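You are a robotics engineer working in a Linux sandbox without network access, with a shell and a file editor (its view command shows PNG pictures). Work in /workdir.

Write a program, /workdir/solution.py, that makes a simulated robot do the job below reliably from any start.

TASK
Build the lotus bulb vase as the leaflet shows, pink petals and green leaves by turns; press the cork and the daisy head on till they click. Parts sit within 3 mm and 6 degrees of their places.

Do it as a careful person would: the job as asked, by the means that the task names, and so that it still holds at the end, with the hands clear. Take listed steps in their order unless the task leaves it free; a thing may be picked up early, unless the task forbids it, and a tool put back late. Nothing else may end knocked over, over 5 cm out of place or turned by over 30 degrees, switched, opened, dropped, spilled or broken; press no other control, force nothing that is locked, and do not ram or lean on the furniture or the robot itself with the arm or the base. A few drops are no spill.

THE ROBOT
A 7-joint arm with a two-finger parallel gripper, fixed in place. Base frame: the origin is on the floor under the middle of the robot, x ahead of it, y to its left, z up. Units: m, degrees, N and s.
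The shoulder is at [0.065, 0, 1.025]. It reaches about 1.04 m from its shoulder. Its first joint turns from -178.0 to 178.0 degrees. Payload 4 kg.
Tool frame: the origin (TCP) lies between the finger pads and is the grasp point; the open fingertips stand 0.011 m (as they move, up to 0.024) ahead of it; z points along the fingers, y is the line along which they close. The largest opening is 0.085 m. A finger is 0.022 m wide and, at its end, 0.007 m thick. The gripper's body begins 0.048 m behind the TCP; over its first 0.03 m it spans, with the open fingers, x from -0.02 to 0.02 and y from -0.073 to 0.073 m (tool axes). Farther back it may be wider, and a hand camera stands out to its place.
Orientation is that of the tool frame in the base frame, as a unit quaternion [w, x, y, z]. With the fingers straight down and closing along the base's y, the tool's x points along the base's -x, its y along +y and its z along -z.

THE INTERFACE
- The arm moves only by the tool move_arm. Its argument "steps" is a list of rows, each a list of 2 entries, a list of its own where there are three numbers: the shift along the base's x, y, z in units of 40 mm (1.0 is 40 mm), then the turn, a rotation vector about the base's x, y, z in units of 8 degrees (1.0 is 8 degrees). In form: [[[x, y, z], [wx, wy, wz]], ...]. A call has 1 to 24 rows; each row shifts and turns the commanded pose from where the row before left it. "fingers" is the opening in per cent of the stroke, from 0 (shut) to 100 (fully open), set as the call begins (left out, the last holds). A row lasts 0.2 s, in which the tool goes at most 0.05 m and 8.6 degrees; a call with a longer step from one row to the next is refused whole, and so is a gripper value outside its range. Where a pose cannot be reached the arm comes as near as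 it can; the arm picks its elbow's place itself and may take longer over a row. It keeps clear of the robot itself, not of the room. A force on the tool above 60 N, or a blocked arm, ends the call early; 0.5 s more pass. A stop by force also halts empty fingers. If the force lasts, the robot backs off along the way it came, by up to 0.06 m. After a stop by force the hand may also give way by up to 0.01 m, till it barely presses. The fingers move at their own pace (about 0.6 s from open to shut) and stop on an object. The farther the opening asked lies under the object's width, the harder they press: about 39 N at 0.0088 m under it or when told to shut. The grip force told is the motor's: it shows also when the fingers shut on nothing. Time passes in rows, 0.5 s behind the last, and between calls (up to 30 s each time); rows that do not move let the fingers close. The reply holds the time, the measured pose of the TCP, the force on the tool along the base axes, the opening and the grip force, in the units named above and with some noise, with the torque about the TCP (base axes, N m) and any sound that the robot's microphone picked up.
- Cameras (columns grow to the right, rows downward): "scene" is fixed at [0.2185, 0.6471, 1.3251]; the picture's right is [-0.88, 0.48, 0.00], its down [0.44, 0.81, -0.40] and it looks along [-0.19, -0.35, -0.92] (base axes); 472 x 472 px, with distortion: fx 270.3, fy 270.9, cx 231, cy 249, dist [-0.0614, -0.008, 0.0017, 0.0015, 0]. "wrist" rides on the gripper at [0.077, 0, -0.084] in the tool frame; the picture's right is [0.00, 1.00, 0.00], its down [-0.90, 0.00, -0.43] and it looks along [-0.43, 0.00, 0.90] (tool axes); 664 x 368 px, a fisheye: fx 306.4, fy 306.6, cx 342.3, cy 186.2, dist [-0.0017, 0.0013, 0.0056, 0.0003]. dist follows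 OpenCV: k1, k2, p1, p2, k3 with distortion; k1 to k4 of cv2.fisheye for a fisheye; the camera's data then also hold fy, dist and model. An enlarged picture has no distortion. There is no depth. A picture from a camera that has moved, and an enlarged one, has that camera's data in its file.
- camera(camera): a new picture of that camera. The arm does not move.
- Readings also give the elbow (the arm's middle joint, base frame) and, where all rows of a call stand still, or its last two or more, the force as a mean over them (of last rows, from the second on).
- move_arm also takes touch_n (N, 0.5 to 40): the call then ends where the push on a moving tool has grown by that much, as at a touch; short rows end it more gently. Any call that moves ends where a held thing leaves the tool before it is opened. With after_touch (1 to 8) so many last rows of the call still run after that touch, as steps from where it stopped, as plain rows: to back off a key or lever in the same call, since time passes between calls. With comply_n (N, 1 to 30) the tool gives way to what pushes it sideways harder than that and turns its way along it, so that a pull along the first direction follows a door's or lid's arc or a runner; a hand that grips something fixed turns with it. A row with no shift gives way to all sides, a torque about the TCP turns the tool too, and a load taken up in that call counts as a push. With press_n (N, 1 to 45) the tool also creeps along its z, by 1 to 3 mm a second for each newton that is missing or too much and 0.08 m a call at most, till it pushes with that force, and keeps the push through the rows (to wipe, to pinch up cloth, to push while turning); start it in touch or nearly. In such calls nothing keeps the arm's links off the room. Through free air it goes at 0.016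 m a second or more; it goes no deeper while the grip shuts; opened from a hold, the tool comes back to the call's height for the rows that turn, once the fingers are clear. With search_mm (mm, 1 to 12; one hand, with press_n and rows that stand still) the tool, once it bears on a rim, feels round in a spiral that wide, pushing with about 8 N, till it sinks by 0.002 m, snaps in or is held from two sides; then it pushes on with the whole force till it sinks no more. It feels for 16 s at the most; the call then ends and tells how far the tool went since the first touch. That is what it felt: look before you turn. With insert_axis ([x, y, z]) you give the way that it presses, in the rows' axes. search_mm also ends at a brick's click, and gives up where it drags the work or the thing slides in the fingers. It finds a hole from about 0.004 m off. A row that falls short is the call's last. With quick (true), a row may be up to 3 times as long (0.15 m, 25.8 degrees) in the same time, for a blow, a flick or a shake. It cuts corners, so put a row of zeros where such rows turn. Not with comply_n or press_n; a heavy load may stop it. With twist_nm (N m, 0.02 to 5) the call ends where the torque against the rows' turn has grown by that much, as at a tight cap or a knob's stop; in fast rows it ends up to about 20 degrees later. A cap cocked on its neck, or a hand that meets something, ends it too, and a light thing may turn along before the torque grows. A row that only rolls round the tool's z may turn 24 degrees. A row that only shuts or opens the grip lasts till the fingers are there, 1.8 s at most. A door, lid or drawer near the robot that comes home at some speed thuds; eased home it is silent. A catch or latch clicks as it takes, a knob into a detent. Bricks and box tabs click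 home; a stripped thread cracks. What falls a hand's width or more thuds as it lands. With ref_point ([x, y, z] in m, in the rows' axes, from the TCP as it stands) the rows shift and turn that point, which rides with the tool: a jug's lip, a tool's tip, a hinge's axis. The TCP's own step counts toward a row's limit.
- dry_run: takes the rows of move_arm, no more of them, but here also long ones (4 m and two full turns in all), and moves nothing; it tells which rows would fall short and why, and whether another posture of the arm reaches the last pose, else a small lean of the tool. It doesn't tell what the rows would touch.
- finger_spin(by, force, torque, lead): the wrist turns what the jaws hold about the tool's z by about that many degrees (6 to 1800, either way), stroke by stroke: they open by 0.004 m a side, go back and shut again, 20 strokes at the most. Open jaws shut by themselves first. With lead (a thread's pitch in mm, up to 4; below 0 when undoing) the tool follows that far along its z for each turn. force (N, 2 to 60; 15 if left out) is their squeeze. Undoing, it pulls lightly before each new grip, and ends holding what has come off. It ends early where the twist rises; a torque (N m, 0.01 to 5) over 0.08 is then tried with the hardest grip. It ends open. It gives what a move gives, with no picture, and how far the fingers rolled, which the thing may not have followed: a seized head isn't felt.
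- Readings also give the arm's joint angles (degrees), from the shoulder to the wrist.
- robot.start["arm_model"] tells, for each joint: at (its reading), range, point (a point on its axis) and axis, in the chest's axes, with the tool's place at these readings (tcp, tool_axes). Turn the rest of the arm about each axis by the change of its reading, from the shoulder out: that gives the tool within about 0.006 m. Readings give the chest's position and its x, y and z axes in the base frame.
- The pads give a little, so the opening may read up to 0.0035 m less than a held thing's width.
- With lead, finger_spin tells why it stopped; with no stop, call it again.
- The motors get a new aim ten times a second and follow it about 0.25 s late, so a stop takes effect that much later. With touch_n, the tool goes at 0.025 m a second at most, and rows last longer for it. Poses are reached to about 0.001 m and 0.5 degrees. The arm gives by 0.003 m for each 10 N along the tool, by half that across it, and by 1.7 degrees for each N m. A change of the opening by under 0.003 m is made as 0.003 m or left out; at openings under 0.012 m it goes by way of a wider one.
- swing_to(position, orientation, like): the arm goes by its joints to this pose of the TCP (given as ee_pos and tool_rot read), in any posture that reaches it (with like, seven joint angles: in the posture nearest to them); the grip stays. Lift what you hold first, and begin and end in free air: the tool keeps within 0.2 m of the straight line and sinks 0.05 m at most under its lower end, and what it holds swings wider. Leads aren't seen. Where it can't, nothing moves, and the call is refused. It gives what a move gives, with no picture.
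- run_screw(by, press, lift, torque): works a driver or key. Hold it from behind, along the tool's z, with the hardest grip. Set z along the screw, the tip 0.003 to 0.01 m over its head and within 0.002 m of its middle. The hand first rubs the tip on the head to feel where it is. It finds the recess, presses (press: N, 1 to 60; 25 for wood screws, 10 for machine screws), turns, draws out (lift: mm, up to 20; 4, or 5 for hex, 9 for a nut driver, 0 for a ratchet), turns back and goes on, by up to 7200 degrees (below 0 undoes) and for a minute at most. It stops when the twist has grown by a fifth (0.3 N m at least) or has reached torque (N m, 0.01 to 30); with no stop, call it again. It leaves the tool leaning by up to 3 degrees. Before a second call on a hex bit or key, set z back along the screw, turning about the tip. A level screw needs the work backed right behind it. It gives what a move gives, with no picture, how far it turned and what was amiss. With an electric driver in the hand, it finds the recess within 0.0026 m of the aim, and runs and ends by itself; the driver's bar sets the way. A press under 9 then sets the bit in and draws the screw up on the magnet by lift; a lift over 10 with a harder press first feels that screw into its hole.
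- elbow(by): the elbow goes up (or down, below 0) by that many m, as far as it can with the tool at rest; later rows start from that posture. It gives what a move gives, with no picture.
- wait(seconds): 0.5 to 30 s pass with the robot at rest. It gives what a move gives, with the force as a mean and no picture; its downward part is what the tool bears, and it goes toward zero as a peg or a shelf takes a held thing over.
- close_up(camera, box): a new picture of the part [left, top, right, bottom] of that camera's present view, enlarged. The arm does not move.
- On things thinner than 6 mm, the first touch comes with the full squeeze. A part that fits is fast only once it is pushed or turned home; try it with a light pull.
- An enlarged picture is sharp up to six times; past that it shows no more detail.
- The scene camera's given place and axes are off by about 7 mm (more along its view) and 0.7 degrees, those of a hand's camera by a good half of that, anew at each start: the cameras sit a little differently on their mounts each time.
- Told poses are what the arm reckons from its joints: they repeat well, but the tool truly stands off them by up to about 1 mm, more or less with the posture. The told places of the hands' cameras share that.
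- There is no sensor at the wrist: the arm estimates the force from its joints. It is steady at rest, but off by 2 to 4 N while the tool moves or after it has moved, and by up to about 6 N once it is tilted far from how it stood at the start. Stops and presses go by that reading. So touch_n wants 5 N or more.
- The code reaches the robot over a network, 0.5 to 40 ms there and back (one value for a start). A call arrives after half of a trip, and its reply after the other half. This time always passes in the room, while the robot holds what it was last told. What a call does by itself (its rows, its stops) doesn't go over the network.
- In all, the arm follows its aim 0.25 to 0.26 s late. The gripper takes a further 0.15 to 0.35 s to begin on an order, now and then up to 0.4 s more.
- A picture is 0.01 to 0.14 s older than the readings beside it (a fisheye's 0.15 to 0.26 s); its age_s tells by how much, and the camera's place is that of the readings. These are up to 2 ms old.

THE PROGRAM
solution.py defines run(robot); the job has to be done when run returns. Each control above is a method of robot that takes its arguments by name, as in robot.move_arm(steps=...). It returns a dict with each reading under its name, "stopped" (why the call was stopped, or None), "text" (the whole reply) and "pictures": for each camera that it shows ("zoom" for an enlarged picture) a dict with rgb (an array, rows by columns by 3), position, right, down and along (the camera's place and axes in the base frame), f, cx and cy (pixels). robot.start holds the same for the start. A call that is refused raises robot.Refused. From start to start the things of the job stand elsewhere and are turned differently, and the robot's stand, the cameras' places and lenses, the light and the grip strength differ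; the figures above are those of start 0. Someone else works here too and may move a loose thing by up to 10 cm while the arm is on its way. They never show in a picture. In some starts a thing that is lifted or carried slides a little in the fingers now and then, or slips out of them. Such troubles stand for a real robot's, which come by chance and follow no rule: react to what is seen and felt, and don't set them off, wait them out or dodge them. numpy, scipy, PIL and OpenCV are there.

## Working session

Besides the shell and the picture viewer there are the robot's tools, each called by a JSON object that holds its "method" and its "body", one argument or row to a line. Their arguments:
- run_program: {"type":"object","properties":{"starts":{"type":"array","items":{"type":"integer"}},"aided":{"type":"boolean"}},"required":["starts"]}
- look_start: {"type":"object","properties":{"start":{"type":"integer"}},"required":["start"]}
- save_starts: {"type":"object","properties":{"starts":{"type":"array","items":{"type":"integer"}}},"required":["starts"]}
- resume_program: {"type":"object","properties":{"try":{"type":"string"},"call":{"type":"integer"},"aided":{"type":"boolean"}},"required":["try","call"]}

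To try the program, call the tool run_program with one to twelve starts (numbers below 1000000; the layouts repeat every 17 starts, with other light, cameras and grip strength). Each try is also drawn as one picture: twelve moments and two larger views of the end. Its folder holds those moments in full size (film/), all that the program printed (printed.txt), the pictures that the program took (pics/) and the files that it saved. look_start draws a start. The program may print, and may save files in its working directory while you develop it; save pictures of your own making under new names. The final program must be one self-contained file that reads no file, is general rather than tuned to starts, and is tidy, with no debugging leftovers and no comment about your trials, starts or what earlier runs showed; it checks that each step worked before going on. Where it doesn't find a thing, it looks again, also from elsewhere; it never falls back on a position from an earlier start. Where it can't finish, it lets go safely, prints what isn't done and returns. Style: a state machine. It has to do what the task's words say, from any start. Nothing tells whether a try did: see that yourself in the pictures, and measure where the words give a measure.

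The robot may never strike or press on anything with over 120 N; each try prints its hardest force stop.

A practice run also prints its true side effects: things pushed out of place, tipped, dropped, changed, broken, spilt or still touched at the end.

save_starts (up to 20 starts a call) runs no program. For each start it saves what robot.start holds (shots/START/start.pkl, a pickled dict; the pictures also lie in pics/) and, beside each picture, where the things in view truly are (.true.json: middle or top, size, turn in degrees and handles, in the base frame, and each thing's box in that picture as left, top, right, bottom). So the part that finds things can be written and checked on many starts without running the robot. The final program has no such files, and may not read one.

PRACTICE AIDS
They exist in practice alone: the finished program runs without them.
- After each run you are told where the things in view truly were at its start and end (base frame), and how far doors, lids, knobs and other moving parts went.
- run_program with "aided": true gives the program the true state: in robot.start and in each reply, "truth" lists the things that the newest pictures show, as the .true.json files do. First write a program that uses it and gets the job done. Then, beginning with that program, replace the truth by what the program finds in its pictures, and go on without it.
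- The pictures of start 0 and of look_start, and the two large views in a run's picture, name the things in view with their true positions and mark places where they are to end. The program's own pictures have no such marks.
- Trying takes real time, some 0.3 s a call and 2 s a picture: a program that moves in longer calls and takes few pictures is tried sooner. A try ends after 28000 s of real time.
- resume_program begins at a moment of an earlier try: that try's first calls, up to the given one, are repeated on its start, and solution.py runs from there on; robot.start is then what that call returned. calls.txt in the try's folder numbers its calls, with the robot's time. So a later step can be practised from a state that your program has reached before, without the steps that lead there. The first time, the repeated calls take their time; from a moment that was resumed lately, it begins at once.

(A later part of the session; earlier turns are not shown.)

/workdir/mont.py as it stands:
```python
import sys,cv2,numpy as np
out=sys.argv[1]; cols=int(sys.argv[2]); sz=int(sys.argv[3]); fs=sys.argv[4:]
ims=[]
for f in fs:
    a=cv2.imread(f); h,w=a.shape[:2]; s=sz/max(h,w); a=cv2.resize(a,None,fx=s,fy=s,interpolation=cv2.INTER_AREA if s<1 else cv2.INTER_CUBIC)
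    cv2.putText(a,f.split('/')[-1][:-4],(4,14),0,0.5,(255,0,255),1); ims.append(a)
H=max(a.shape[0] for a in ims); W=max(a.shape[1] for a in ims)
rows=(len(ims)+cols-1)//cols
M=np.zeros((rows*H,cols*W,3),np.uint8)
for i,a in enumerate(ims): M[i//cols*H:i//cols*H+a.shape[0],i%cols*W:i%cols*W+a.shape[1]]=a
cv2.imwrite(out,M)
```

{"method": "run_program", "body": {
  "starts": [101,102,103,104,105,106,107,108,109,110,111,112]
}}

```text
start 101: the program ran to its end; ended at 963 s after 556 calls; force stops 0; side effects: none; picture: runs/061_start101/film.png
truly, at the start (base frame, m): slotted lotus disc middle [0.505, 0.337, 0.774], turned -150.0 degrees; pink craft stick petal middle [0.178, 0.487, 0.812], turned 42.0 degrees; green craft stick leaf middle [0.244, 0.414, 0.801], turned 42.0 degrees; pink craft stick petal middle [0.271, 0.503, 0.812], turned 42.0 degrees; green craft stick leaf middle [0.21, 0.451, 0.801], turned 42.0 degrees; pink craft stick petal middle [0.279, 0.375, 0.812], turned 42.0 degrees; green craft stick leaf middle [0.236, 0.542, 0.801], turned 42.0 degrees; pink craft stick petal middle [0.338, 0.429, 0.812], turned 42.0 degrees; green craft stick leaf middle [0.303, 0.468, 0.801], turned 42.0 degrees; large pearl ring middle [0.528, 0.118, 0.779], turned -43.0 degrees; dabbed bulb middle [0.747, 0.305, 0.786], turned 137.0 degrees; small pearl ring middle [0.579, 0.07, 0.778], turned -43.0 degrees; flower stem middle [0.664, 0.155, 0.807], turned -43.0 degrees; cork middle [0.522, 0.03, 0.779], turned 31.0 degrees; daisy head middle [0.452, 0.092, 0.779], turned -134.0 degrees; trimmings board middle [0.606, 0.106, 0.77], turned -43.0 degrees
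truly, at the end (base frame, m): slotted lotus disc middle [0.505, 0.337, 0.774], turned -150.0 degrees; pink craft stick petal middle [0.45, 0.305, 0.807], turned -60.0 degrees; green craft stick leaf middle [0.49, 0.28, 0.797], turned -15.0 degrees; pink craft stick petal middle [0.537, 0.282, 0.807], turned 30.0 degrees; green craft stick leaf middle [0.561, 0.322, 0.797], turned 75.0 degrees; pink craft stick petal middle [0.473, 0.391, 0.807], turned 30.0 degrees; green craft stick leaf middle [0.519, 0.393, 0.797], turned -15.0 degrees; pink craft stick petal middle [0.559, 0.368, 0.807], turned -60.0 degrees; green craft stick leaf middle [0.448, 0.351, 0.797], turned 75.0 degrees; large pearl ring middle [0.505, 0.337, 0.784], turned -38.0 degrees; dabbed bulb middle [0.505, 0.336, 0.833], turned 72.0 degrees; small pearl ring middle [0.505, 0.336, 0.857], turned -5.0 degrees; flower stem middle [0.505, 0.336, 0.921], turned -27.0 degrees; cork middle [0.505, 0.336, 0.889], turned 68.0 degrees; daisy head middle [0.505, 0.336, 0.963], turned -105.0 degrees; lotus leaflet middle [0.624, 0.557, 0.893], turned -45.0 degrees
Setback: the fingers missed the daisy
The vase is built.

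start 102: the program ran to its end; ended at 1374 s after 751 calls; force stops 0; side effects: none; picture: runs/061_start102/film.png
truly, at the start (base frame, m): slotted lotus disc middle [0.407, 0.462, 0.774], turned 140.0 degrees; pink craft stick petal middle [0.111, 0.598, 0.812], turned 48.0 degrees; green craft stick leaf middle [0.184, 0.532, 0.801], turned 48.0 degrees; pink craft stick petal middle [0.202, 0.624, 0.812], turned 48.0 degrees; green craft stick leaf middle [0.147, 0.566, 0.801], turned 48.0 degrees; pink craft stick petal middle [0.222, 0.498, 0.812], turned 48.0 degrees; green craft stick leaf middle [0.163, 0.659, 0.801], turned 48.0 degrees; pink craft stick petal middle [0.276, 0.557, 0.812], turned 48.0 degrees; green craft stick leaf middle [0.237, 0.592, 0.801], turned 48.0 degrees; large pearl ring middle [0.46, 0.269, 0.779], turned -45.0 degrees; dabbed bulb middle [0.566, 0.405, 0.823], turned 107.0 degrees; small pearl ring middle [0.509, 0.219, 0.778], turned -45.0 degrees; flower stem middle [0.597, 0.301, 0.807], turned -45.0 degrees; cork middle [0.663, 0.171, 0.772], turned 66.0 degrees; daisy head middle [0.435, 0.157, 0.775], turned 100.0 degrees; trimmings board middle [0.537, 0.255, 0.77], turned -45.0 degrees
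truly, at the end (base frame, m): slotted lotus disc middle [0.407, 0.462, 0.774], turned 140.0 degrees; pink craft stick petal middle [0.448, 0.51, 0.807], turned -40.0 degrees; green craft stick leaf middle [0.349, 0.456, 0.797], turned 95.0 degrees; pink craft stick petal middle [0.456, 0.422, 0.807], turned 50.0 degrees; green craft stick leaf middle [0.297, 0.584, 0.769], turned -131.0 degrees; pink craft stick petal middle [0.359, 0.503, 0.807], turned 50.0 degrees; green craft stick leaf middle [0.402, 0.52, 0.797], turned -175.0 degrees; pink craft stick petal middle [0.366, 0.413, 0.808], turned -40.0 degrees; green craft stick leaf middle [0.412, 0.404, 0.797], turned 5.0 degrees; dabbed bulb middle [0.407, 0.462, 0.833], turned 125.0 degrees; small pearl ring middle [0.407, 0.462, 0.858], turned -19.0 degrees; flower stem middle [0.597, 0.301, 0.807], turned -45.0 degrees; cork middle [0.407, 0.462, 0.889], turned -91.0 degrees; daisy head middle [0.435, 0.157, 0.775], turned 100.0 degrees; trimmings board middle [0.537, 0.255, 0.77], turned -45.0 degrees; petal board middle [0.192, 0.578, 0.769], turned -42.0 degrees
Setback: the hand did not get where it should (stopped in row 6: the held thing left the tool; the commanded pose is now the measured one)
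Setback: the hand did not get where it should (stopped in row 10: the held thing left the tool; the commanded pose is now the measured one)
Setback: there is no way to move the leaf
Setback: there is no way to move the leaf
Setback: there is no way to move the leaf
Setback: there is no way to move the leaf
Setback: there is no way to move the leaf
Setback: there is no way to move the leaf
Setback: there is no way to move the leaf
Setback: there is no way to move the leaf
Setback: there is no way to move the leaf
Setback: there is no way to move the leaf
Not done: leaf, stem, daisy.

start 103: the program ran to its end; ended at 1362 s after 754 calls; force stops 0; side effects: none; picture: runs/061_start103/film.png
truly, at the start (base frame, m): slotted lotus disc middle [0.377, 0.407, 0.774], turned -42.0 degrees; pink craft stick petal middle [0.093, 0.596, 0.812], turned 38.0 degrees; green craft stick leaf middle [0.154, 0.519, 0.801], turned 38.0 degrees; pink craft stick petal middle [0.187, 0.606, 0.812], turned 38.0 degrees; green craft stick leaf middle [0.123, 0.558, 0.801], turned 38.0 degrees; pink craft stick petal middle [0.186, 0.478, 0.812], turned 38.0 degrees; green craft stick leaf middle [0.155, 0.647, 0.801], turned 38.0 degrees; pink craft stick petal middle [0.249, 0.528, 0.812], turned 38.0 degrees; green craft stick leaf middle [0.216, 0.568, 0.801], turned 38.0 degrees; large pearl ring middle [0.421, 0.232, 0.779], turned -47.0 degrees; dabbed bulb middle [0.501, 0.3, 0.825], turned -47.0 degrees; small pearl ring middle [0.469, 0.181, 0.778], turned -47.0 degrees; flower stem middle [0.56, 0.26, 0.807], turned -47.0 degrees; cork middle [0.598, 0.361, 0.771], turned 75.0 degrees; daisy head middle [0.546, 0.157, 0.779], turned -47.0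 degrees; petal board middle [0.17, 0.563, 0.769], turned -52.0 degrees
truly, at the end (base frame, m): slotted lotus disc middle [0.377, 0.407, 0.774], turned -42.0 degrees; pink craft stick petal middle [0.424, 0.365, 0.807], turned 48.0 degrees; green craft stick leaf middle [0.38, 0.349, 0.797], turned 3.0 degrees; pink craft stick petal middle [0.42, 0.453, 0.807], turned -42.0 degrees; green craft stick leaf middle [0.375, 0.465, 0.797], turned -177.0 degrees; pink craft stick petal middle [0.331, 0.449, 0.807], turned 48.0 degrees; green craft stick leaf middle [0.436, 0.41, 0.797], turned -87.0 degrees; pink craft stick petal middle [0.335, 0.361, 0.807], turned -42.0 degrees; green craft stick leaf middle [0.319, 0.404, 0.797], turned 93.0 degrees; large pearl ring middle [0.377, 0.407, 0.784], turned 55.0 degrees; dabbed bulb middle [0.377, 0.406, 0.833], turned -22.0 degrees; small pearl ring middle [0.377, 0.406, 0.857], turned 66.0 degrees; flower stem middle [0.378, 0.407, 0.921], turned -23.0 degrees; cork middle [0.377, 0.406, 0.889], turned 41.0 degrees; daisy head middle [0.378, 0.407, 0.963], turned -13.0 degrees; trimmings board middle [0.498, 0.215, 0.77], turned -47.0 degrees
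truly, parts that move: tweezers arm turns from 0 (shut) to 4 (open) degrees: -0 at the start, -0 to -0 on the way, -0 at the end
Setback: the hand did not get where it should (stopped in row 10: the held thing left the tool; the commanded pose is now the measured one)
Setback: there is no way to move the leaf
Setback: the fingers missed the leaf
Setback: the fingers missed the leaf
Setback: the leaf is not where it was
Setback: the hand did not get where it should (stopped in row 14: the held thing left the tool; the commanded pose is now the measured one)
Setback: the leaf does not sit as it should
The vase is built.

start 104: the program ran to its end; ended at 883 s after 533 calls; force stops 0; side effects: none; picture: runs/061_start104/film.png
truly, at the start (base frame, m): slotted lotus disc middle [0.451, 0.411, 0.774], turned -43.0 degrees; pink craft stick petal middle [0.179, 0.602, 0.812], turned 51.0 degrees; green craft stick leaf middle [0.255, 0.54, 0.801], turned 51.0 degrees; pink craft stick petal middle [0.268, 0.633, 0.812], turned 51.0 degrees; green craft stick leaf middle [0.216, 0.572, 0.801], turned 51.0 degrees; pink craft stick petal middle [0.296, 0.508, 0.812], turned 51.0 degrees; green craft stick leaf middle [0.228, 0.665, 0.801], turned 51.0 degrees; pink craft stick petal middle [0.346, 0.57, 0.812], turned 51.0 degrees; green craft stick leaf middle [0.306, 0.602, 0.801], turned 51.0 degrees; large pearl ring middle [0.532, 0.261, 0.779], turned -49.0 degrees; dabbed bulb middle [0.762, 0.429, 0.786], turned 136.0 degrees; small pearl ring middle [0.578, 0.208, 0.778], turned -49.0 degrees; flower stem middle [0.672, 0.283, 0.807], turned -49.0 degrees; cork middle [0.601, 0.101, 0.779], turned 177.0 degrees; daisy head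 middle [0.429, 0.237, 0.771], turned -7.0 degrees; petal board middle [0.261, 0.587, 0.769], turned -39.0 degrees
truly, at the end (base frame, m): slotted lotus disc middle [0.451, 0.411, 0.774], turned -43.0 degrees; pink craft stick petal middle [0.494, 0.457, 0.807], turned -43.0 degrees; green craft stick leaf middle [0.393, 0.409, 0.797], turned 92.0 degrees; pink craft stick petal middle [0.406, 0.455, 0.807], turned 47.0 degrees; green craft stick leaf middle [0.509, 0.413, 0.797], turned -88.0 degrees; pink craft stick petal middle [0.497, 0.368, 0.807], turned 47.0 degrees; green craft stick leaf middle [0.449, 0.469, 0.797], turned 2.0 degrees; pink craft stick petal middle [0.408, 0.366, 0.807], turned -43.0 degrees; green craft stick leaf middle [0.452, 0.353, 0.797], turned 2.0 degrees; dabbed bulb middle [0.451, 0.411, 0.833], turned 43.0 degrees; small pearl ring middle [0.451, 0.411, 0.857], turned -9.0 degrees; flower stem middle [0.451, 0.411, 0.921], turned -21.0 degrees; cork middle [0.451, 0.411, 0.889], turned -146.0 degrees; daisy head middle [0.451, 0.411, 0.963], turned 18.0 degrees; trimmings board middle [0.609, 0.241, 0.77], turned -49.0 degrees; petal board middle [0.261, 0.587, 0.769], turned -39.0 degrees
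The vase is built.

start 105: the program ran to its end; ended at 927 s after 553 calls; force stops 0; side effects: none; picture: runs/061_start105/film.png
truly, at the start (base frame, m): slotted lotus disc middle [0.547, 0.317, 0.774], turned -41.0 degrees; pink craft stick petal middle [0.273, 0.476, 0.812], turned 41.0 degrees; green craft stick leaf middle [0.337, 0.402, 0.801], turned 41.0 degrees; pink craft stick petal middle [0.366, 0.491, 0.812], turned 41.0 degrees; green craft stick leaf middle [0.305, 0.44, 0.801], turned 41.0 degrees; pink craft stick petal middle [0.371, 0.363, 0.812], turned 41.0 degrees; green craft stick leaf middle [0.332, 0.53, 0.801], turned 41.0 degrees; pink craft stick petal middle [0.432, 0.415, 0.812], turned 41.0 degrees; green craft stick leaf middle [0.398, 0.455, 0.801], turned 41.0 degrees; large pearl ring middle [0.587, 0.11, 0.779], turned -46.0 degrees; dabbed bulb middle [0.688, 0.251, 0.823], turned -145.0 degrees; small pearl ring middle [0.636, 0.06, 0.778], turned -46.0 degrees; flower stem middle [0.725, 0.14, 0.807], turned -46.0 degrees; cork middle [0.646, -0.047, 0.779], turned -32.0 degrees; daisy head middle [0.747, 0.016, 0.779], turned -40.0 degrees; petal board middle [0.351, 0.447, 0.769], turned -49.0 degrees
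truly, at the end (base frame, m): slotted lotus disc middle [0.547, 0.317, 0.774], turned -41.0 degrees; pink craft stick petal middle [0.588, 0.364, 0.807], turned -41.0 degrees; green craft stick leaf middle [0.542, 0.375, 0.797], turned 4.0 degrees; pink craft stick petal middle [0.499, 0.358, 0.807], turned 49.0 degrees; green craft stick leaf middle [0.489, 0.312, 0.797], turned 94.0 degrees; pink craft stick petal middle [0.506, 0.269, 0.807], turned -41.0 degrees; green craft stick leaf middle [0.605, 0.322, 0.797], turned 94.0 degrees; pink craft stick petal middle [0.595, 0.276, 0.807], turned 49.0 degrees; green craft stick leaf middle [0.552, 0.259, 0.797], turned -176.0 degrees; large pearl ring middle [0.547, 0.317, 0.784], turned -48.0 degrees; dabbed bulb middle [0.547, 0.317, 0.833], turned -137.0 degrees; small pearl ring middle [0.547, 0.317, 0.857], turned -22.0 degrees; flower stem middle [0.547, 0.317, 0.921], turned -23.0 degrees; cork middle [0.547, 0.317, 0.889], turned -1.0 degrees; daisy head middle [0.547, 0.317, 0.963], turned -41.0 degrees; petal board middle [0.352, 0.447, 0.769], turned -49.0 degrees
The vase is built.

start 106: the program ran to its end; ended at 784 s after 488 calls; force stops 0; side effects: none; picture: runs/061_start106/film.png
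truly, at the start (base frame, m): slotted lotus disc middle [0.42, 0.47, 0.774], turned -47.0 degrees; pink craft stick petal middle [0.155, 0.682, 0.812], turned 34.0 degrees; green craft stick leaf middle [0.21, 0.601, 0.801], turned 34.0 degrees; pink craft stick petal middle [0.25, 0.686, 0.812], turned 34.0 degrees; green craft stick leaf middle [0.182, 0.642, 0.801], turned 34.0 degrees; pink craft stick petal middle [0.239, 0.558, 0.812], turned 34.0 degrees; green craft stick leaf middle [0.22, 0.729, 0.801], turned 34.0 degrees; pink craft stick petal middle [0.306, 0.603, 0.812], turned 34.0 degrees; green craft stick leaf middle [0.277, 0.646, 0.801], turned 34.0 degrees; large pearl ring middle [0.479, 0.307, 0.779], turned -48.0 degrees; dabbed bulb middle [0.56, 0.374, 0.825], turned -48.0 degrees; small pearl ring middle [0.526, 0.255, 0.778], turned -48.0 degrees; flower stem middle [0.618, 0.332, 0.807], turned -48.0 degrees; cork middle [0.553, 0.141, 0.779], turned -14.0 degrees; daisy head middle [0.718, 0.334, 0.771], turned -32.0 degrees; trimmings board middle [0.556, 0.289, 0.77], turned -48.0 degrees
truly, at the end (base frame, m): slotted lotus disc middle [0.42, 0.471, 0.774], turned -47.0 degrees; pink craft stick petal middle [0.377, 0.517, 0.807], turned 43.0 degrees; green craft stick leaf middle [0.478, 0.469, 0.797], turned 88.0 degrees; pink craft stick petal middle [0.374, 0.428, 0.807], turned 133.0 degrees; green craft stick leaf middle [0.362, 0.473, 0.797], turned 88.0 degrees; pink craft stick petal middle [0.463, 0.425, 0.807], turned 43.0 degrees; green craft stick leaf middle [0.417, 0.412, 0.797], turned -2.0 degrees; pink craft stick petal middle [0.466, 0.513, 0.807], turned -47.0 degrees; green craft stick leaf middle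 [0.422, 0.529, 0.797], turned -2.0 degrees; dabbed bulb middle [0.42, 0.471, 0.833], turned -24.0 degrees; small pearl ring middle [0.42, 0.471, 0.857], turned 47.0 degrees; flower stem middle [0.419, 0.471, 0.921], turned -22.0 degrees; cork middle [0.42, 0.471, 0.889], turned 22.0 degrees; daisy head middle [0.419, 0.471, 0.963], turned 13.0 degrees; trimmings board middle [0.556, 0.289, 0.77], turned -48.0 degrees
The vase is built.

start 107: the program ran to its end; ended at 836 s after 502 calls; force stops 0; side effects: none; picture: runs/061_start107/film.png
truly, at the start (base frame, m): slotted lotus disc middle [0.506, 0.338, 0.774], turned -49.0 degrees; pink craft stick petal middle [0.206, 0.471, 0.812], turned 51.0 degrees; green craft stick leaf middle [0.282, 0.41, 0.801], turned 51.0 degrees; pink craft stick petal middle [0.295, 0.502, 0.812], turned 51.0 degrees; green craft stick leaf middle [0.243, 0.441, 0.801], turned 51.0 degrees; pink craft stick petal middle [0.323, 0.377, 0.812], turned 51.0 degrees; green craft stick leaf middle [0.255, 0.535, 0.801], turned 51.0 degrees; pink craft stick petal middle [0.373, 0.439, 0.812], turned 51.0 degrees; green craft stick leaf middle [0.333, 0.472, 0.801], turned 51.0 degrees; large pearl ring middle [0.524, 0.121, 0.779], turned -46.0 degrees; dabbed bulb middle [0.602, 0.191, 0.825], turned -46.0 degrees; small pearl ring middle [0.572, 0.071, 0.778], turned -46.0 degrees; flower stem middle [0.662, 0.151, 0.807], turned -46.0 degrees; cork middle [0.584, -0.014, 0.779], turned -67.0 degrees; daisy head middle [0.65, 0.048, 0.779], turned -46.0 degrees; petal board middle [0.288, 0.457, 0.769], turned -39.0 degrees
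truly, at the end (base frame, m): slotted lotus disc middle [0.506, 0.338, 0.774], turned -49.0 degrees; pink craft stick petal middle [0.547, 0.291, 0.807], turned 41.0 degrees; green craft stick leaf middle [0.447, 0.343, 0.797], turned 86.0 degrees; pink craft stick petal middle [0.464, 0.385, 0.807], turned 41.0 degrees; green craft stick leaf middle [0.564, 0.333, 0.797], turned 86.0 degrees; pink craft stick petal middle [0.458, 0.297, 0.807], turned -49.0 degrees; green craft stick leaf middle [0.51, 0.396, 0.797], turned 176.0 degrees; pink craft stick petal middle [0.553, 0.379, 0.807], turned -49.0 degrees; green craft stick leaf middle [0.501, 0.28, 0.797], turned -4.0 degrees; large pearl ring middle [0.505, 0.338, 0.784], turned -28.0 degrees; dabbed bulb middle [0.505, 0.338, 0.833], turned -27.0 degrees; small pearl ring middle [0.505, 0.338, 0.857], turned -47.0 degrees; flower stem middle [0.505, 0.338, 0.921], turned -26.0 degrees; cork middle [0.505, 0.338, 0.889], turned -28.0 degrees; daisy head middle [0.505, 0.337, 0.963], turned -19.0 degrees; lotus leaflet middle [0.622, 0.532, 0.893], turned -41.0 degrees
The vase is built.

start 108: the program ran to its end; ended at 1748 s after 1043 calls; force stops 0; side effects: none; picture: runs/061_start108/film.png
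truly, at the start (base frame, m): slotted lotus disc middle [0.461, 0.296, 0.774], turned -49.0 degrees; pink craft stick petal middle [0.193, 0.478, 0.812], turned 55.0 degrees; green craft stick leaf middle [0.274, 0.422, 0.801], turned 55.0 degrees; pink craft stick petal middle [0.28, 0.515, 0.812], turned 55.0 degrees; green craft stick leaf middle [0.232, 0.451, 0.801], turned 55.0 degrees; pink craft stick petal middle [0.316, 0.393, 0.812], turned 55.0 degrees; pink craft stick petal middle [0.362, 0.458, 0.812], turned 55.0 degrees; green craft stick leaf middle [0.319, 0.488, 0.801], turned 55.0 degrees; large pearl ring middle [0.527, 0.141, 0.779], turned -46.0 degrees; dabbed bulb middle [0.607, 0.21, 0.825], turned -46.0 degrees; small pearl ring middle [0.575, 0.09, 0.778], turned -46.0 degrees; flower stem middle [0.666, 0.17, 0.807], turned -46.0 degrees; cork middle [0.761, 0.136, 0.779], turned 72.0 degrees; daisy head middle [0.73, 0.198, 0.775], turned -53.0 degrees; petal board middle [0.276, 0.469, 0.769], turned -35.0 degrees
truly, at the end (base frame, m): slotted lotus disc middle [0.46, 0.296, 0.774], turned -49.0 degrees; pink craft stick petal middle [0.412, 0.255, 0.807], turned 131.0 degrees; green craft stick leaf middle [0.465, 0.355, 0.797], turned -4.0 degrees; pink craft stick petal middle [0.419, 0.344, 0.807], turned 41.0 degrees; green craft stick leaf middle [0.455, 0.231, 0.804], turned -4.0 degrees; pink craft stick petal middle [0.508, 0.337, 0.807], turned -49.0 degrees; green craft stick leaf middle [0.402, 0.301, 0.797], turned -94.0 degrees; pink craft stick petal middle [0.501, 0.249, 0.807], turned -139.0 degrees; green craft stick leaf middle [0.518, 0.292, 0.797], turned 86.0 degrees; dabbed bulb middle [0.46, 0.297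, 0.833], turned -30.0 degrees; small pearl ring middle [0.46, 0.297, 0.857], turned 17.0 degrees; flower stem middle [0.461, 0.298, 0.921], turned 15.0 degrees; cork middle [0.46, 0.297, 0.889], turned 136.0 degrees; daisy head middle [0.461, 0.299, 0.963], turned -34.0 degrees; lotus leaflet middle [0.635, 0.53, 0.893], turned -44.0 degrees; trimmings board middle [0.605, 0.125, 0.77], turned -46.0 degrees
truly, parts that move: tweezers arm turns from 0 (shut) to 4 (open) degrees: -0 at the start, -0 to -0 on the way, -0 at the end; turntable plate turns from 0 (shut) to 360 (open) degrees: -0 at the start, -0 to -0 on the way, -0 at the end
Setback: the leaf does not go in
Setback: the leaf does not go in
Setback: the leaf does not go in
Setback: the stem does not go in
Setback: the stem does not go in
Setback: there is no way to move the daisy
The vase is built.

start 109: the program ran to its end; ended at 2056 s after 916 calls; force stops 0; side effects: lotus cork on the floor; picture: runs/061_start109/film.png
truly, at the start (base frame, m): slotted lotus disc middle [0.592, 0.353, 0.774], turned -142.0 degrees; pink craft stick petal middle [0.307, 0.535, 0.812], turned 48.0 degrees; green craft stick leaf middle [0.379, 0.469, 0.801], turned 48.0 degrees; pink craft stick petal middle [0.397, 0.561, 0.812], turned 48.0 degrees; green craft stick leaf middle [0.342, 0.503, 0.801], turned 48.0 degrees; pink craft stick petal middle [0.418, 0.434, 0.812], turned 48.0 degrees; green craft stick leaf middle [0.359, 0.596, 0.801], turned 48.0 degrees; pink craft stick petal middle [0.471, 0.494, 0.812], turned 48.0 degrees; green craft stick leaf middle [0.433, 0.529, 0.801], turned 48.0 degrees; large pearl ring middle [0.636, 0.163, 0.779], turned -45.0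 degrees; dabbed bulb middle [0.83, 0.325, 0.786], turned -49.0 degrees; small pearl ring middle [0.686, 0.113, 0.778], turned -45.0 degrees; flower stem middle [0.774, 0.195, 0.807], turned -45.0 degrees; cork middle [0.703, -0.022, 0.779], turned -143.0 degrees; daisy head middle [0.576, 0.113, 0.779], turned 94.0 degrees; trimmings board middle [0.714, 0.149, 0.77], turned -45.0 degrees
truly, at the end (base frame, m): slotted lotus disc middle [0.592, 0.353, 0.774], turned -142.0 degrees; pink craft stick petal middle [0.307, 0.535, 0.812], turned 48.0 degrees; green craft stick leaf middle [0.379, 0.469, 0.801], turned 48.0 degrees; pink craft stick petal middle [0.397, 0.561, 0.812], turned 48.0 degrees; green craft stick leaf middle [0.342, 0.503, 0.801], turned 48.0 degrees; pink craft stick petal middle [0.418, 0.434, 0.812], turned 48.0 degrees; green craft stick leaf middle [0.359, 0.596, 0.801], turned 48.0 degrees; pink craft stick petal middle [0.471, 0.494, 0.812], turned 48.0 degrees; green craft stick leaf middle [0.433, 0.529, 0.801], turned 48.0 degrees; large pearl ring middle [0.592, 0.353, 0.784], turned -45.0 degrees; dabbed bulb middle [0.592, 0.353, 0.833], turned -41.0 degrees; small pearl ring middle [0.592, 0.353, 0.858], turned -109.0 degrees; flower stem middle [0.774, 0.195, 0.807], turned -45.0 degrees; daisy head middle [0.576, 0.113, 0.779], turned 94.0 degrees; petal board middle [0.388, 0.516, 0.769], turned -42.0 degrees
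Setback: there is no way to move the bulb
Setback: the cork is not where it was
Setback: the cork is nowhere to be seen
Setback: the cork is nowhere to be seen
Setback: there is no way to move the cork
Setback: there is no way to drag the cork
Setback: there is no way to move the cork
Setback: there is no way to drag the cork
Not done: cork, petal, petal, petal, petal, leaf, leaf, leaf, leaf, stem, daisy.

start 110: the program ran to its end; ended at 934 s after 544 calls; force stops 0; side effects: none; picture: runs/061_start110/film.png
truly, at the start (base frame, m): slotted lotus disc middle [0.431, 0.392, 0.774], turned -44.0 degrees; pink craft stick petal middle [0.197, 0.571, 0.812], turned 43.0 degrees; green craft stick leaf middle [0.263, 0.499, 0.801], turned 43.0 degrees; pink craft stick petal middle [0.29, 0.589, 0.812], turned 43.0 degrees; green craft stick leaf middle [0.229, 0.536, 0.801], turned 43.0 degrees; pink craft stick petal middle [0.298, 0.461, 0.812], turned 43.0 degrees; green craft stick leaf middle [0.254, 0.627, 0.801], turned 43.0 degrees; pink craft stick petal middle [0.357, 0.515, 0.812], turned 43.0 degrees; green craft stick leaf middle [0.322, 0.554, 0.801], turned 43.0 degrees; large pearl ring middle [0.49, 0.228, 0.779], turned -45.0 degrees; dabbed bulb middle [0.74, 0.368, 0.787], turned -18.0 degrees; small pearl ring middle [0.539, 0.178, 0.778], turned -45.0 degrees; flower stem middle [0.628, 0.259, 0.807], turned -45.0 degrees; cork middle [0.719, 0.179, 0.772], turned -6.0 degrees; daisy head middle [0.437, 0.168, 0.779], turned 61.0 degrees; trimmings board middle [0.567, 0.214, 0.77], turned -45.0 degrees
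truly, at the end (base frame, m): slotted lotus disc middle [0.431, 0.392, 0.774], turned -44.0 degrees; pink craft stick petal middle [0.388, 0.347, 0.807], turned -44.0 degrees; green craft stick leaf middle [0.43, 0.451, 0.797], turned -179.0 degrees; pink craft stick petal middle [0.475, 0.438, 0.807], turned 136.0 degrees; green craft stick leaf middle [0.373, 0.392, 0.797], turned 91.0 degrees; pink craft stick petal middle [0.386, 0.436, 0.807], turned 46.0 degrees; green craft stick leaf middle [0.489, 0.393, 0.797], turned 91.0 degrees; pink craft stick petal middle [0.477, 0.349, 0.807], turned 46.0 degrees; green craft stick leaf middle [0.432, 0.334, 0.797], turned -179.0 degrees; dabbed bulb middle [0.431, 0.393, 0.833], turned 42.0 degrees; small pearl ring middle [0.431, 0.393, 0.857], turned -87.0 degrees; flower stem middle [0.431, 0.393, 0.921], turned 17.0 degrees; cork middle [0.431, 0.393, 0.889], turned 158.0 degrees; daisy head middle [0.431, 0.394, 0.963], turned 93.0 degrees; trimmings board middle [0.567, 0.214, 0.77], turned -45.0 degrees; petal board middle [0.276, 0.544, 0.769], turned -47.0 degrees
truly, parts that move: tweezers arm turns from 0 (shut) to 4 (open) degrees: -0 at the start, -0 to -0 on the way, -0 at the end
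The vase is built.

start 111: the program ran to its end; ended at 1064 s after 620 calls; force stops 0; side effects: none; picture: runs/061_start111/film.png
truly, at the start (base frame, m): slotted lotus disc middle [0.369, 0.34, 0.774], turned -40.0 degrees; pink craft stick petal middle [0.068, 0.515, 0.812], turned 52.0 degrees; green craft stick leaf middle [0.146, 0.455, 0.801], turned 52.0 degrees; pink craft stick petal middle [0.157, 0.547, 0.812], turned 52.0 degrees; green craft stick leaf middle [0.106, 0.486, 0.801], turned 52.0 degrees; pink craft stick petal middle [0.186, 0.423, 0.812], turned 52.0 degrees; green craft stick leaf middle [0.116, 0.58, 0.801], turned 52.0 degrees; pink craft stick petal middle [0.236, 0.486, 0.812], turned 52.0 degrees; green craft stick leaf middle [0.195, 0.518, 0.801], turned 52.0 degrees; large pearl ring middle [0.417, 0.161, 0.779], turned -45.0 degrees; dabbed bulb middle [0.495, 0.232, 0.825], turned -45.0 degrees; small pearl ring middle [0.467, 0.112, 0.778], turned -45.0 degrees; flower stem middle [0.555, 0.193, 0.807], turned -45.0 degrees; cork middle [0.508, 0.01, 0.779], turned -39.0 degrees; daisy head middle [0.545, 0.09, 0.779], turned -45.0 degrees; petal board middle [0.151, 0.502, 0.769], turned -38.0 degrees
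truly, at the end (base frame, m): slotted lotus disc middle [0.369, 0.34, 0.774], turned -40.0 degrees; pink craft stick petal middle [0.329, 0.291, 0.807], turned 140.0 degrees; green craft stick leaf middle [0.363, 0.398, 0.797], turned 5.0 degrees; pink craft stick petal middle [0.417, 0.299, 0.807], turned -130.0 degrees; green craft stick leaf middle [0.427, 0.345, 0.797], turned -85.0 degrees; pink craft stick petal middle [0.409, 0.388, 0.807], turned -40.0 degrees; green craft stick leaf middle [0.374, 0.282, 0.797], turned 5.0 degrees; pink craft stick petal middle [0.321, 0.38, 0.807], turned 50.0 degrees; green craft stick leaf middle [0.311, 0.334, 0.797], turned 95.0 degrees; large pearl ring middle [0.369, 0.34, 0.784], turned 28.0 degrees; dabbed bulb middle [0.369, 0.34, 0.833], turned -17.0 degrees; small pearl ring middle [0.369, 0.34, 0.857], turned 37.0 degrees; flower stem middle [0.369, 0.34, 0.921], turned -17.0 degrees; cork middle [0.369, 0.34, 0.889], turned 5.0 degrees; daisy head middle [0.369, 0.341, 0.963], turned -9.0 degrees; lotus leaflet middle [0.476, 0.617, 0.893], turned -41.0 degrees
truly, parts that move: tweezers arm turns from 0 (shut) to 4 (open) degrees: -0 at the start, -0 to -0 on the way, -0 at the end
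Setback: the leaf does not go in
The vase is built.

start 112: the program ran to its end; ended at 928 s after 531 calls; force stops 0; side effects: none; picture: runs/061_start112/film.png
truly, at the start (base frame, m): slotted lotus disc middle [0.413, 0.372, 0.774], turned -132.0 degrees; pink craft stick petal middle [0.131, 0.561, 0.812], turned 53.0 degrees; green craft stick leaf middle [0.209, 0.502, 0.801], turned 53.0 degrees; pink craft stick petal middle [0.219, 0.594, 0.812], turned 53.0 degrees; green craft stick leaf middle [0.169, 0.532, 0.801], turned 53.0 degrees; pink craft stick petal middle [0.25, 0.47, 0.812], turned 53.0 degrees; green craft stick leaf middle [0.178, 0.626, 0.801], turned 53.0 degrees; pink craft stick petal middle [0.299, 0.533, 0.812], turned 53.0 degrees; green craft stick leaf middle [0.258, 0.565, 0.801], turned 53.0 degrees; large pearl ring middle [0.46, 0.198, 0.779], turned -45.0 degrees; dabbed bulb middle [0.537, 0.269, 0.825], turned -45.0 degrees; small pearl ring middle [0.509, 0.148, 0.778], turned -45.0 degrees; flower stem middle [0.598, 0.23, 0.807], turned -45.0 degrees; cork middle [0.648, 0.284, 0.772], turned 153.0 degrees; daisy head middle [0.53, 0.026, 0.779], turned 57.0 degrees; petal board middle [0.213, 0.548, 0.769], turned -37.0 degrees
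truly, at the end (base frame, m): slotted lotus disc middle [0.413, 0.372, 0.774], turned -132.0 degrees; pink craft stick petal middle [0.371, 0.325, 0.807], turned -42.0 degrees; green craft stick leaf middle [0.355, 0.368, 0.797], turned 93.0 degrees; pink craft stick petal middle [0.46, 0.33, 0.807], turned 48.0 degrees; green craft stick leaf middle [0.41, 0.43, 0.797], turned 3.0 degrees; pink craft stick petal middle [0.455, 0.418, 0.807], turned 138.0 degrees; green craft stick leaf middle [0.416, 0.313, 0.797], turned -177.0 degrees; pink craft stick petal middle [0.366, 0.414, 0.807], turned 48.0 degrees; green craft stick leaf middle [0.471, 0.375, 0.797], turned 93.0 degrees; dabbed bulb middle [0.413, 0.371, 0.833], turned -36.0 degrees; small pearl ring middle [0.413, 0.371, 0.857], turned 31.0 degrees; flower stem middle [0.413, 0.371, 0.921], turned -20.0 degrees; cork middle [0.413, 0.371, 0.889], turned -155.0 degrees; daisy head middle [0.413, 0.371, 0.963], turned 94.0 degrees; trimmings board middle [0.537, 0.184, 0.77], turned -45.0 degrees; lotus leaflet middle [0.573, 0.609, 0.893], turned -46.0 degrees
The vase is built.
```

```bash
cd /workdir && cp -r src tmp/src_061 && ls runs/061_start109 runs/061_start109/film; head -c 1500 runs/061_start109/calls.txt; echo; ls runs/061_start109/pics | grep png | tr '\n' ' ' | head -c 1500
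```

```text
runs/061_start109:
calls.txt
film
film.png
pics
printed.txt
solution.py

runs/061_start109/film:
00_0s.png
01_49s.png
02_116s.png
03_190s.png
04_322s.png
05_445s.png
06_690s.png
07_922s.png
08_1146s.png
09_1420s.png
10_1682s.png
11_2056s.png
1 7.9 s swing_to
2 9.8 s move_arm
3 10.8 s wait
4 10.8 s camera
5 11.6 s close_up
6 13.2 s move_arm
7 14.2 s wait
8 14.2 s camera
9 17.3 s move_arm
10 18.3 s wait
11 18.3 s camera
12 23.7 s move_arm
13 24.7 s wait
14 24.7 s close_up
15 29.8 s move_arm
16 30.9 s wait
17 30.9 s close_up
18 35.2 s move_arm
19 36.2 s wait
20 36.2 s close_up
21 41.7 s move_arm
22 42.5 s move_arm
23 43.5 s wait
24 43.5 s close_up
25 49.0 s move_arm
26 49.7 s move_arm
27 50.7 s wait
28 50.7 s close_up
29 56.9 s move_arm
30 57.9 s wait
31 58.0 s close_up
32 61.8 s move_arm
33 62.8 s wait
34 62.8 s close_up
35 67.3 s move_arm
36 68.4 s wait
37 68.4 s close_up
38 70.6 s move_arm
39 71.6 s wait
40 71.6 s close_up
41 74.1 s move_arm
42 75.2 s wait
43 75.2 s close_up
44 76.9 s move_arm
45 78.0 s wait
46 78.0 s close_up
47 109.5 s move_arm
48 112.0 s move_arm
49 113.0 s wait
50 113.0 s close_up
51 114.3 s move_arm
52 115.8 s move_arm
53 117.9 s move_arm
54 120.0 s move_arm
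55 122.1 s move_arm
56 124.2 s move_arm
57 126.6 s move_arm
58 127.5 s move_arm
59 129.5 s move_arm
60 131.4 s move_arm
61 133.4 s move_arm
62 134.5 s move_arm
63 134.5 s close_up
64 135.7 s move_arm
65 135.7 s close_up
66 137.7 s close_up
67 140.1 s move_arm
68 143.0 s move_arm
69 144.8 s move_arm
70 145.9 s move_arm
71 147.0 s move_arm
72 148.5 s move_arm
73 148.5 s close_up
74 148.6 s close_up
75 161.1 s move_arm
76 166.5 s move_arm
77 167.6 s move_arm
78 170.9 s move_arm
79 171.8 s move_arm
80 175.8 s move_arm
81 177.1 s move_arm
82 
000_scene.png 000_wrist.png 005_wrist.png 006_zoom.png 010_wrist.png 014_wrist.png 018_zoom.png 022_zoom.png 026_zoom.png 031_zoom.png 036_zoom.png 040_zoom.png 044_zoom.png 048_zoom.png 051_zoom.png 055_zoom.png 058_zoom.png 063_zoom.png 079_zoom.png 081_zoom.png 082_zoom.png 091_zoom.png 092_zoom.png 108_zoom.png 112_zoom.png 115_zoom.png 119_zoom.png 122_zoom.png 126_zoom.png 131_zoom.png 142_zoom.png 144_zoom.png 156_zoom.png 169_zoom.png 171_zoom.png 172_zoom.png 207_zoom.png 208_zoom.png 214_zoom.png 227_zoom.png 229_zoom.png 230_zoom.png 231_zoom.png 243_zoom.png 244_zoom.png 245_zoom.png 250_zoom.png 256_zoom.png 260_zoom.png 265_zoom.png 268_zoom.png 271_zoom.png 274_zoom.png 277_zoom.png 281_zoom.png 284_zoom.png 287_zoom.png 290_zoom.png 294_zoom.png 297_zoom.png 300_zoom.png 303_zoom.png 306_zoom.png 309_zoom.png 313_zoom.png 316_zoom.png 319_zoom.png 322_zoom.png 326_zoom.png 329_zoom.png 332_zoom.png 336_zoom.png 339_zoom.png 345_zoom.png 348_zoom.png 351_zoom.png 354_zoom.png 357_zoom.png 361_zoom.png 365_zoom.png 368_zoom.png 371_zoom.png 374_zoom.png 377_zoom.png 381_zoom.png 384_zoom.png 387_zoom.png 392_zoom.png 395_zoom.png 399_zoom.png 402_zoom.png 405_zoom.png 408_zoom.png 411_zoom.png 414_zoom.png 417_zoom.png 422_zoom.png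 425_zoom.png 428_zoom.png 431_zoom.png 435_zoom.png 438_zoom.png 442_zoom.png 445_zoom.png 448_zoom.png 451_zoom.png 454_zoom.png 457_zoom.png 462_zoom.png 465_zoom.png 469_zoom.png 472_zoom.png 475_zoom.png 478_zoom.png 482_zoom.png 
```

View /workdir/runs/061_start109/film.png

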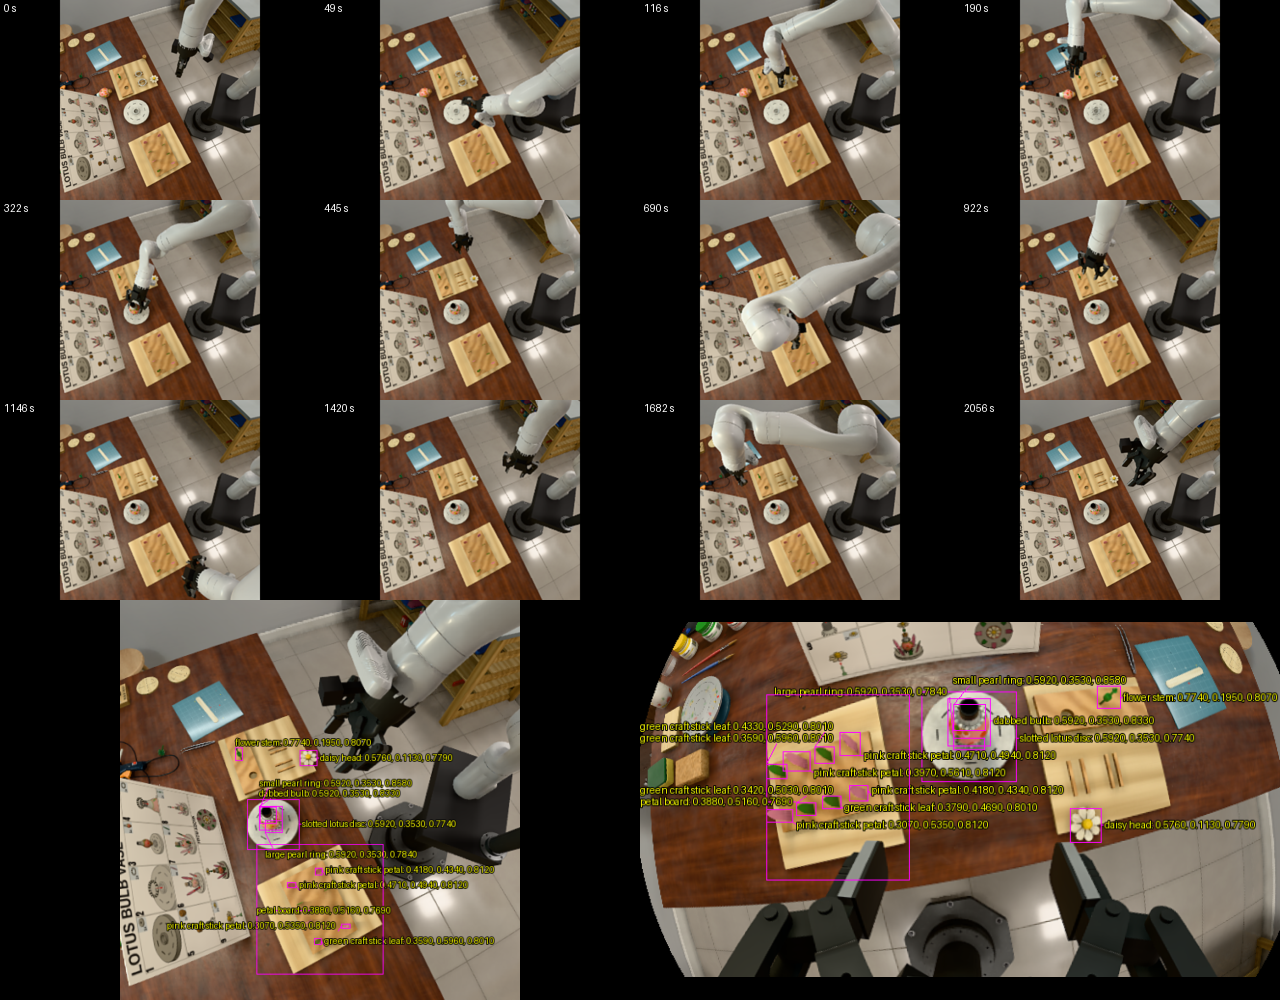

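```bash
cd /workdir && P=runs/061_start109/pics; python3 mont.py tmp/m.png 5 300 $P/044_zoom.png $P/048_zoom.png $P/051_zoom.png $P/055_zoom.png $P/058_zoom.png $P/214_zoom.png $P/227_zoom.png $P/229_zoom.png $P/231_zoom.png $P/243_zoom.png $P/245_zoom.png $P/250_zoom.png $P/256_zoom.png $P/260_zoom.png $P/265_zoom.png; sed -n 150,215p runs/061_start109/calls.txt | tr '\n' ';'; cat $P/250_zoom.json | head -c 600
```

```text
150 333.6 s move_arm;151 335.1 s move_arm;152 337.2 s move_arm;153 339.3 s move_arm;154 341.4 s move_arm;155 343.3 s move_arm;156 344.4 s move_arm;157 346.0 s move_arm;158 348.1 s move_arm;159 349.2 s move_arm;160 350.7 s move_arm;161 352.9 s move_arm;162 355.0 s move_arm;163 357.1 s move_arm;164 359.2 s move_arm;165 361.3 s move_arm;166 363.6 s move_arm;167 365.9 s move_arm;168 369.3 s move_arm;169 370.0 s move_arm;170 371.3 s move_arm;171 373.1 s move_arm;172 374.2 s move_arm;173 375.3 s move_arm;174 376.8 s move_arm;175 376.8 s close_up;176 376.9 s close_up;177 378.6 s move_arm;178 384.8 s move_arm;179 387.3 s move_arm;180 388.3 s wait;181 388.3 s close_up;182 390.6 s move_arm;183 392.1 s move_arm;184 394.5 s move_arm;185 396.6 s move_arm;186 398.7 s move_arm;187 401.0 s move_arm;188 401.9 s move_arm;189 403.4 s move_arm;190 405.4 s move_arm;191 410.6 s move_arm;192 411.7 s move_arm;193 411.7 s close_up;194 412.8 s move_arm;195 412.8 s close_up;196 414.2 s close_up;197 414.3 s close_up;198 417.4 s move_arm;199 419.7 s move_arm;200 425.1 s move_arm;201 428.8 s move_arm;202 429.5 s move_arm;203 431.2 s move_arm;204 432.7 s move_arm;205 433.9 s move_arm;206 435.0 s move_arm;207 436.5 s move_arm;208 436.5 s close_up;209 436.6 s close_up;210 437.6 s close_up;211 440.3 s move_arm;212 444.6 s move_arm;213 445.6 s wait;214 445.6 s close_up;215 447.2 s move_arm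;{"position": [0.7598, -0.0743, 0.9348], "right": [-0.6652, -0.7467, -0.0077], "down": [-0.6768, 0.5984, 0.4288], "along": [-0.3155, 0.2904, -0.9034], "f": 1843.9, "cx": 333.5, "cy": 320.7, "age_s": 0.244}
```

View /workdir/tmp/m.png

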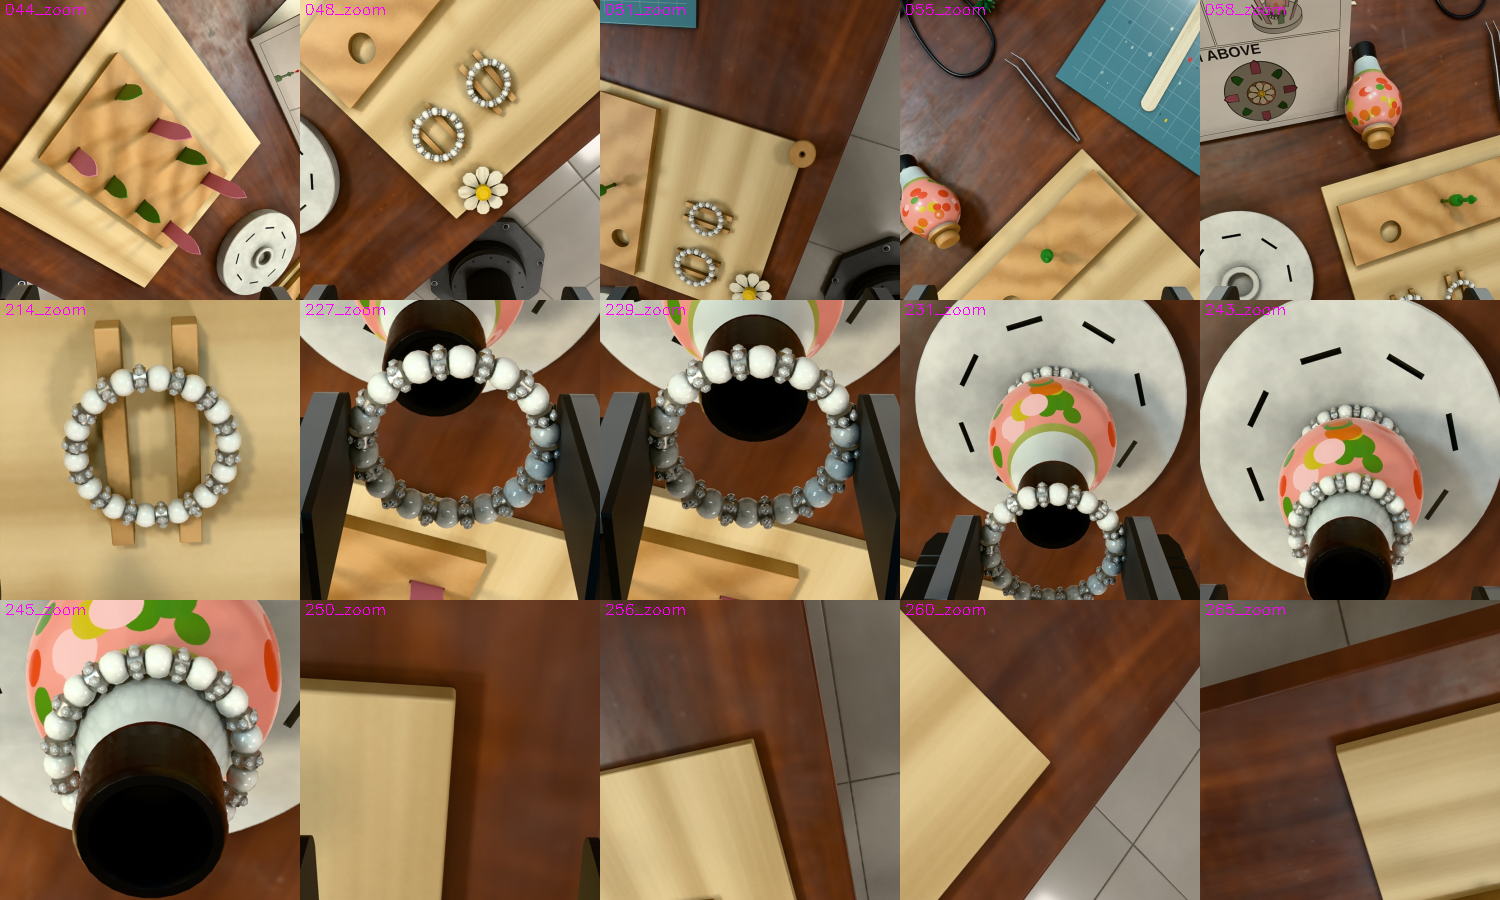

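```bash
cd /workdir && python3 - <<'EOF'
import cv2,glob,numpy as np
fs=sorted(glob.glob('runs/061_start109/film/*.png'))[:7]
ims=[]
for f in fs:
    a=cv2.imread(f); print(a.shape)
    h=a.shape[0]; s=h/200
    c=a[int(30*s):int(130*s),int(30*s):int(130*s)]
    c=cv2.resize(c,(450,450),interpolation=cv2.INTER_CUBIC); cv2.putText(c,f.split('/')[-1],(4,14),0,.5,(255,0,255),1); ims.append(c)
ims.append(ims[0]*0)
cv2.imwrite('tmp/m.png',np.vstack([np.hstack(ims[:4]),np.hstack(ims[4:])]))
EOF
sed -n 75,150p runs/061_start109/calls.txt | tr '\n' ';'
```

```text
(400, 640, 3)
(400, 640, 3)
(400, 640, 3)
(400, 640, 3)
(400, 640, 3)
(400, 640, 3)
(400, 640, 3)
75 161.1 s move_arm;76 166.5 s move_arm;77 167.6 s move_arm;78 170.9 s move_arm;79 171.8 s move_arm;80 175.8 s move_arm;81 177.1 s move_arm;82 178.6 s move_arm;83 180.1 s move_arm;84 181.8 s move_arm;85 183.6 s move_arm;86 184.6 s wait;87 184.6 s close_up;88 190.1 s move_arm;89 191.1 s wait;90 191.1 s close_up;91 195.4 s move_arm;92 196.4 s wait;93 196.4 s close_up;94 211.5 s move_arm;95 212.5 s wait;96 212.5 s close_up;97 217.2 s move_arm;98 218.2 s wait;99 218.2 s close_up;100 223.1 s move_arm;101 224.1 s wait;102 224.1 s close_up;103 238.3 s move_arm;104 242.5 s move_arm;105 243.5 s wait;106 243.5 s close_up;107 245.3 s move_arm;108 246.8 s move_arm;109 248.9 s move_arm;110 250.3 s move_arm;111 252.4 s move_arm;112 254.3 s move_arm;113 261.1 s move_arm;114 262.2 s move_arm;115 263.3 s move_arm;116 263.4 s close_up;117 264.5 s move_arm;118 264.5 s close_up;119 272.6 s move_arm;120 274.1 s move_arm;121 275.2 s move_arm;122 276.4 s move_arm;123 278.3 s move_arm;124 283.8 s move_arm;125 288.3 s move_arm;126 291.0 s elbow;127 292.0 s wait;128 292.0 s close_up;129 293.7 s move_arm;130 295.2 s move_arm;131 297.4 s move_arm;132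 299.5 s move_arm;133 300.6 s move_arm;134 302.6 s move_arm;135 304.5 s move_arm;136 310.7 s move_arm;137 313.6 s move_arm;138 314.7 s elbow;139 315.8 s move_arm;140 315.8 s close_up;141 316.9 s move_arm;142 316.9 s close_up;143 319.1 s close_up;144 321.6 s move_arm;145 323.8 s move_arm;146 325.9 s move_arm;147 328.2 s move_arm;148 330.5 s move_arm;149 332.4 s move_arm;150 333.6 s move_arm;
```

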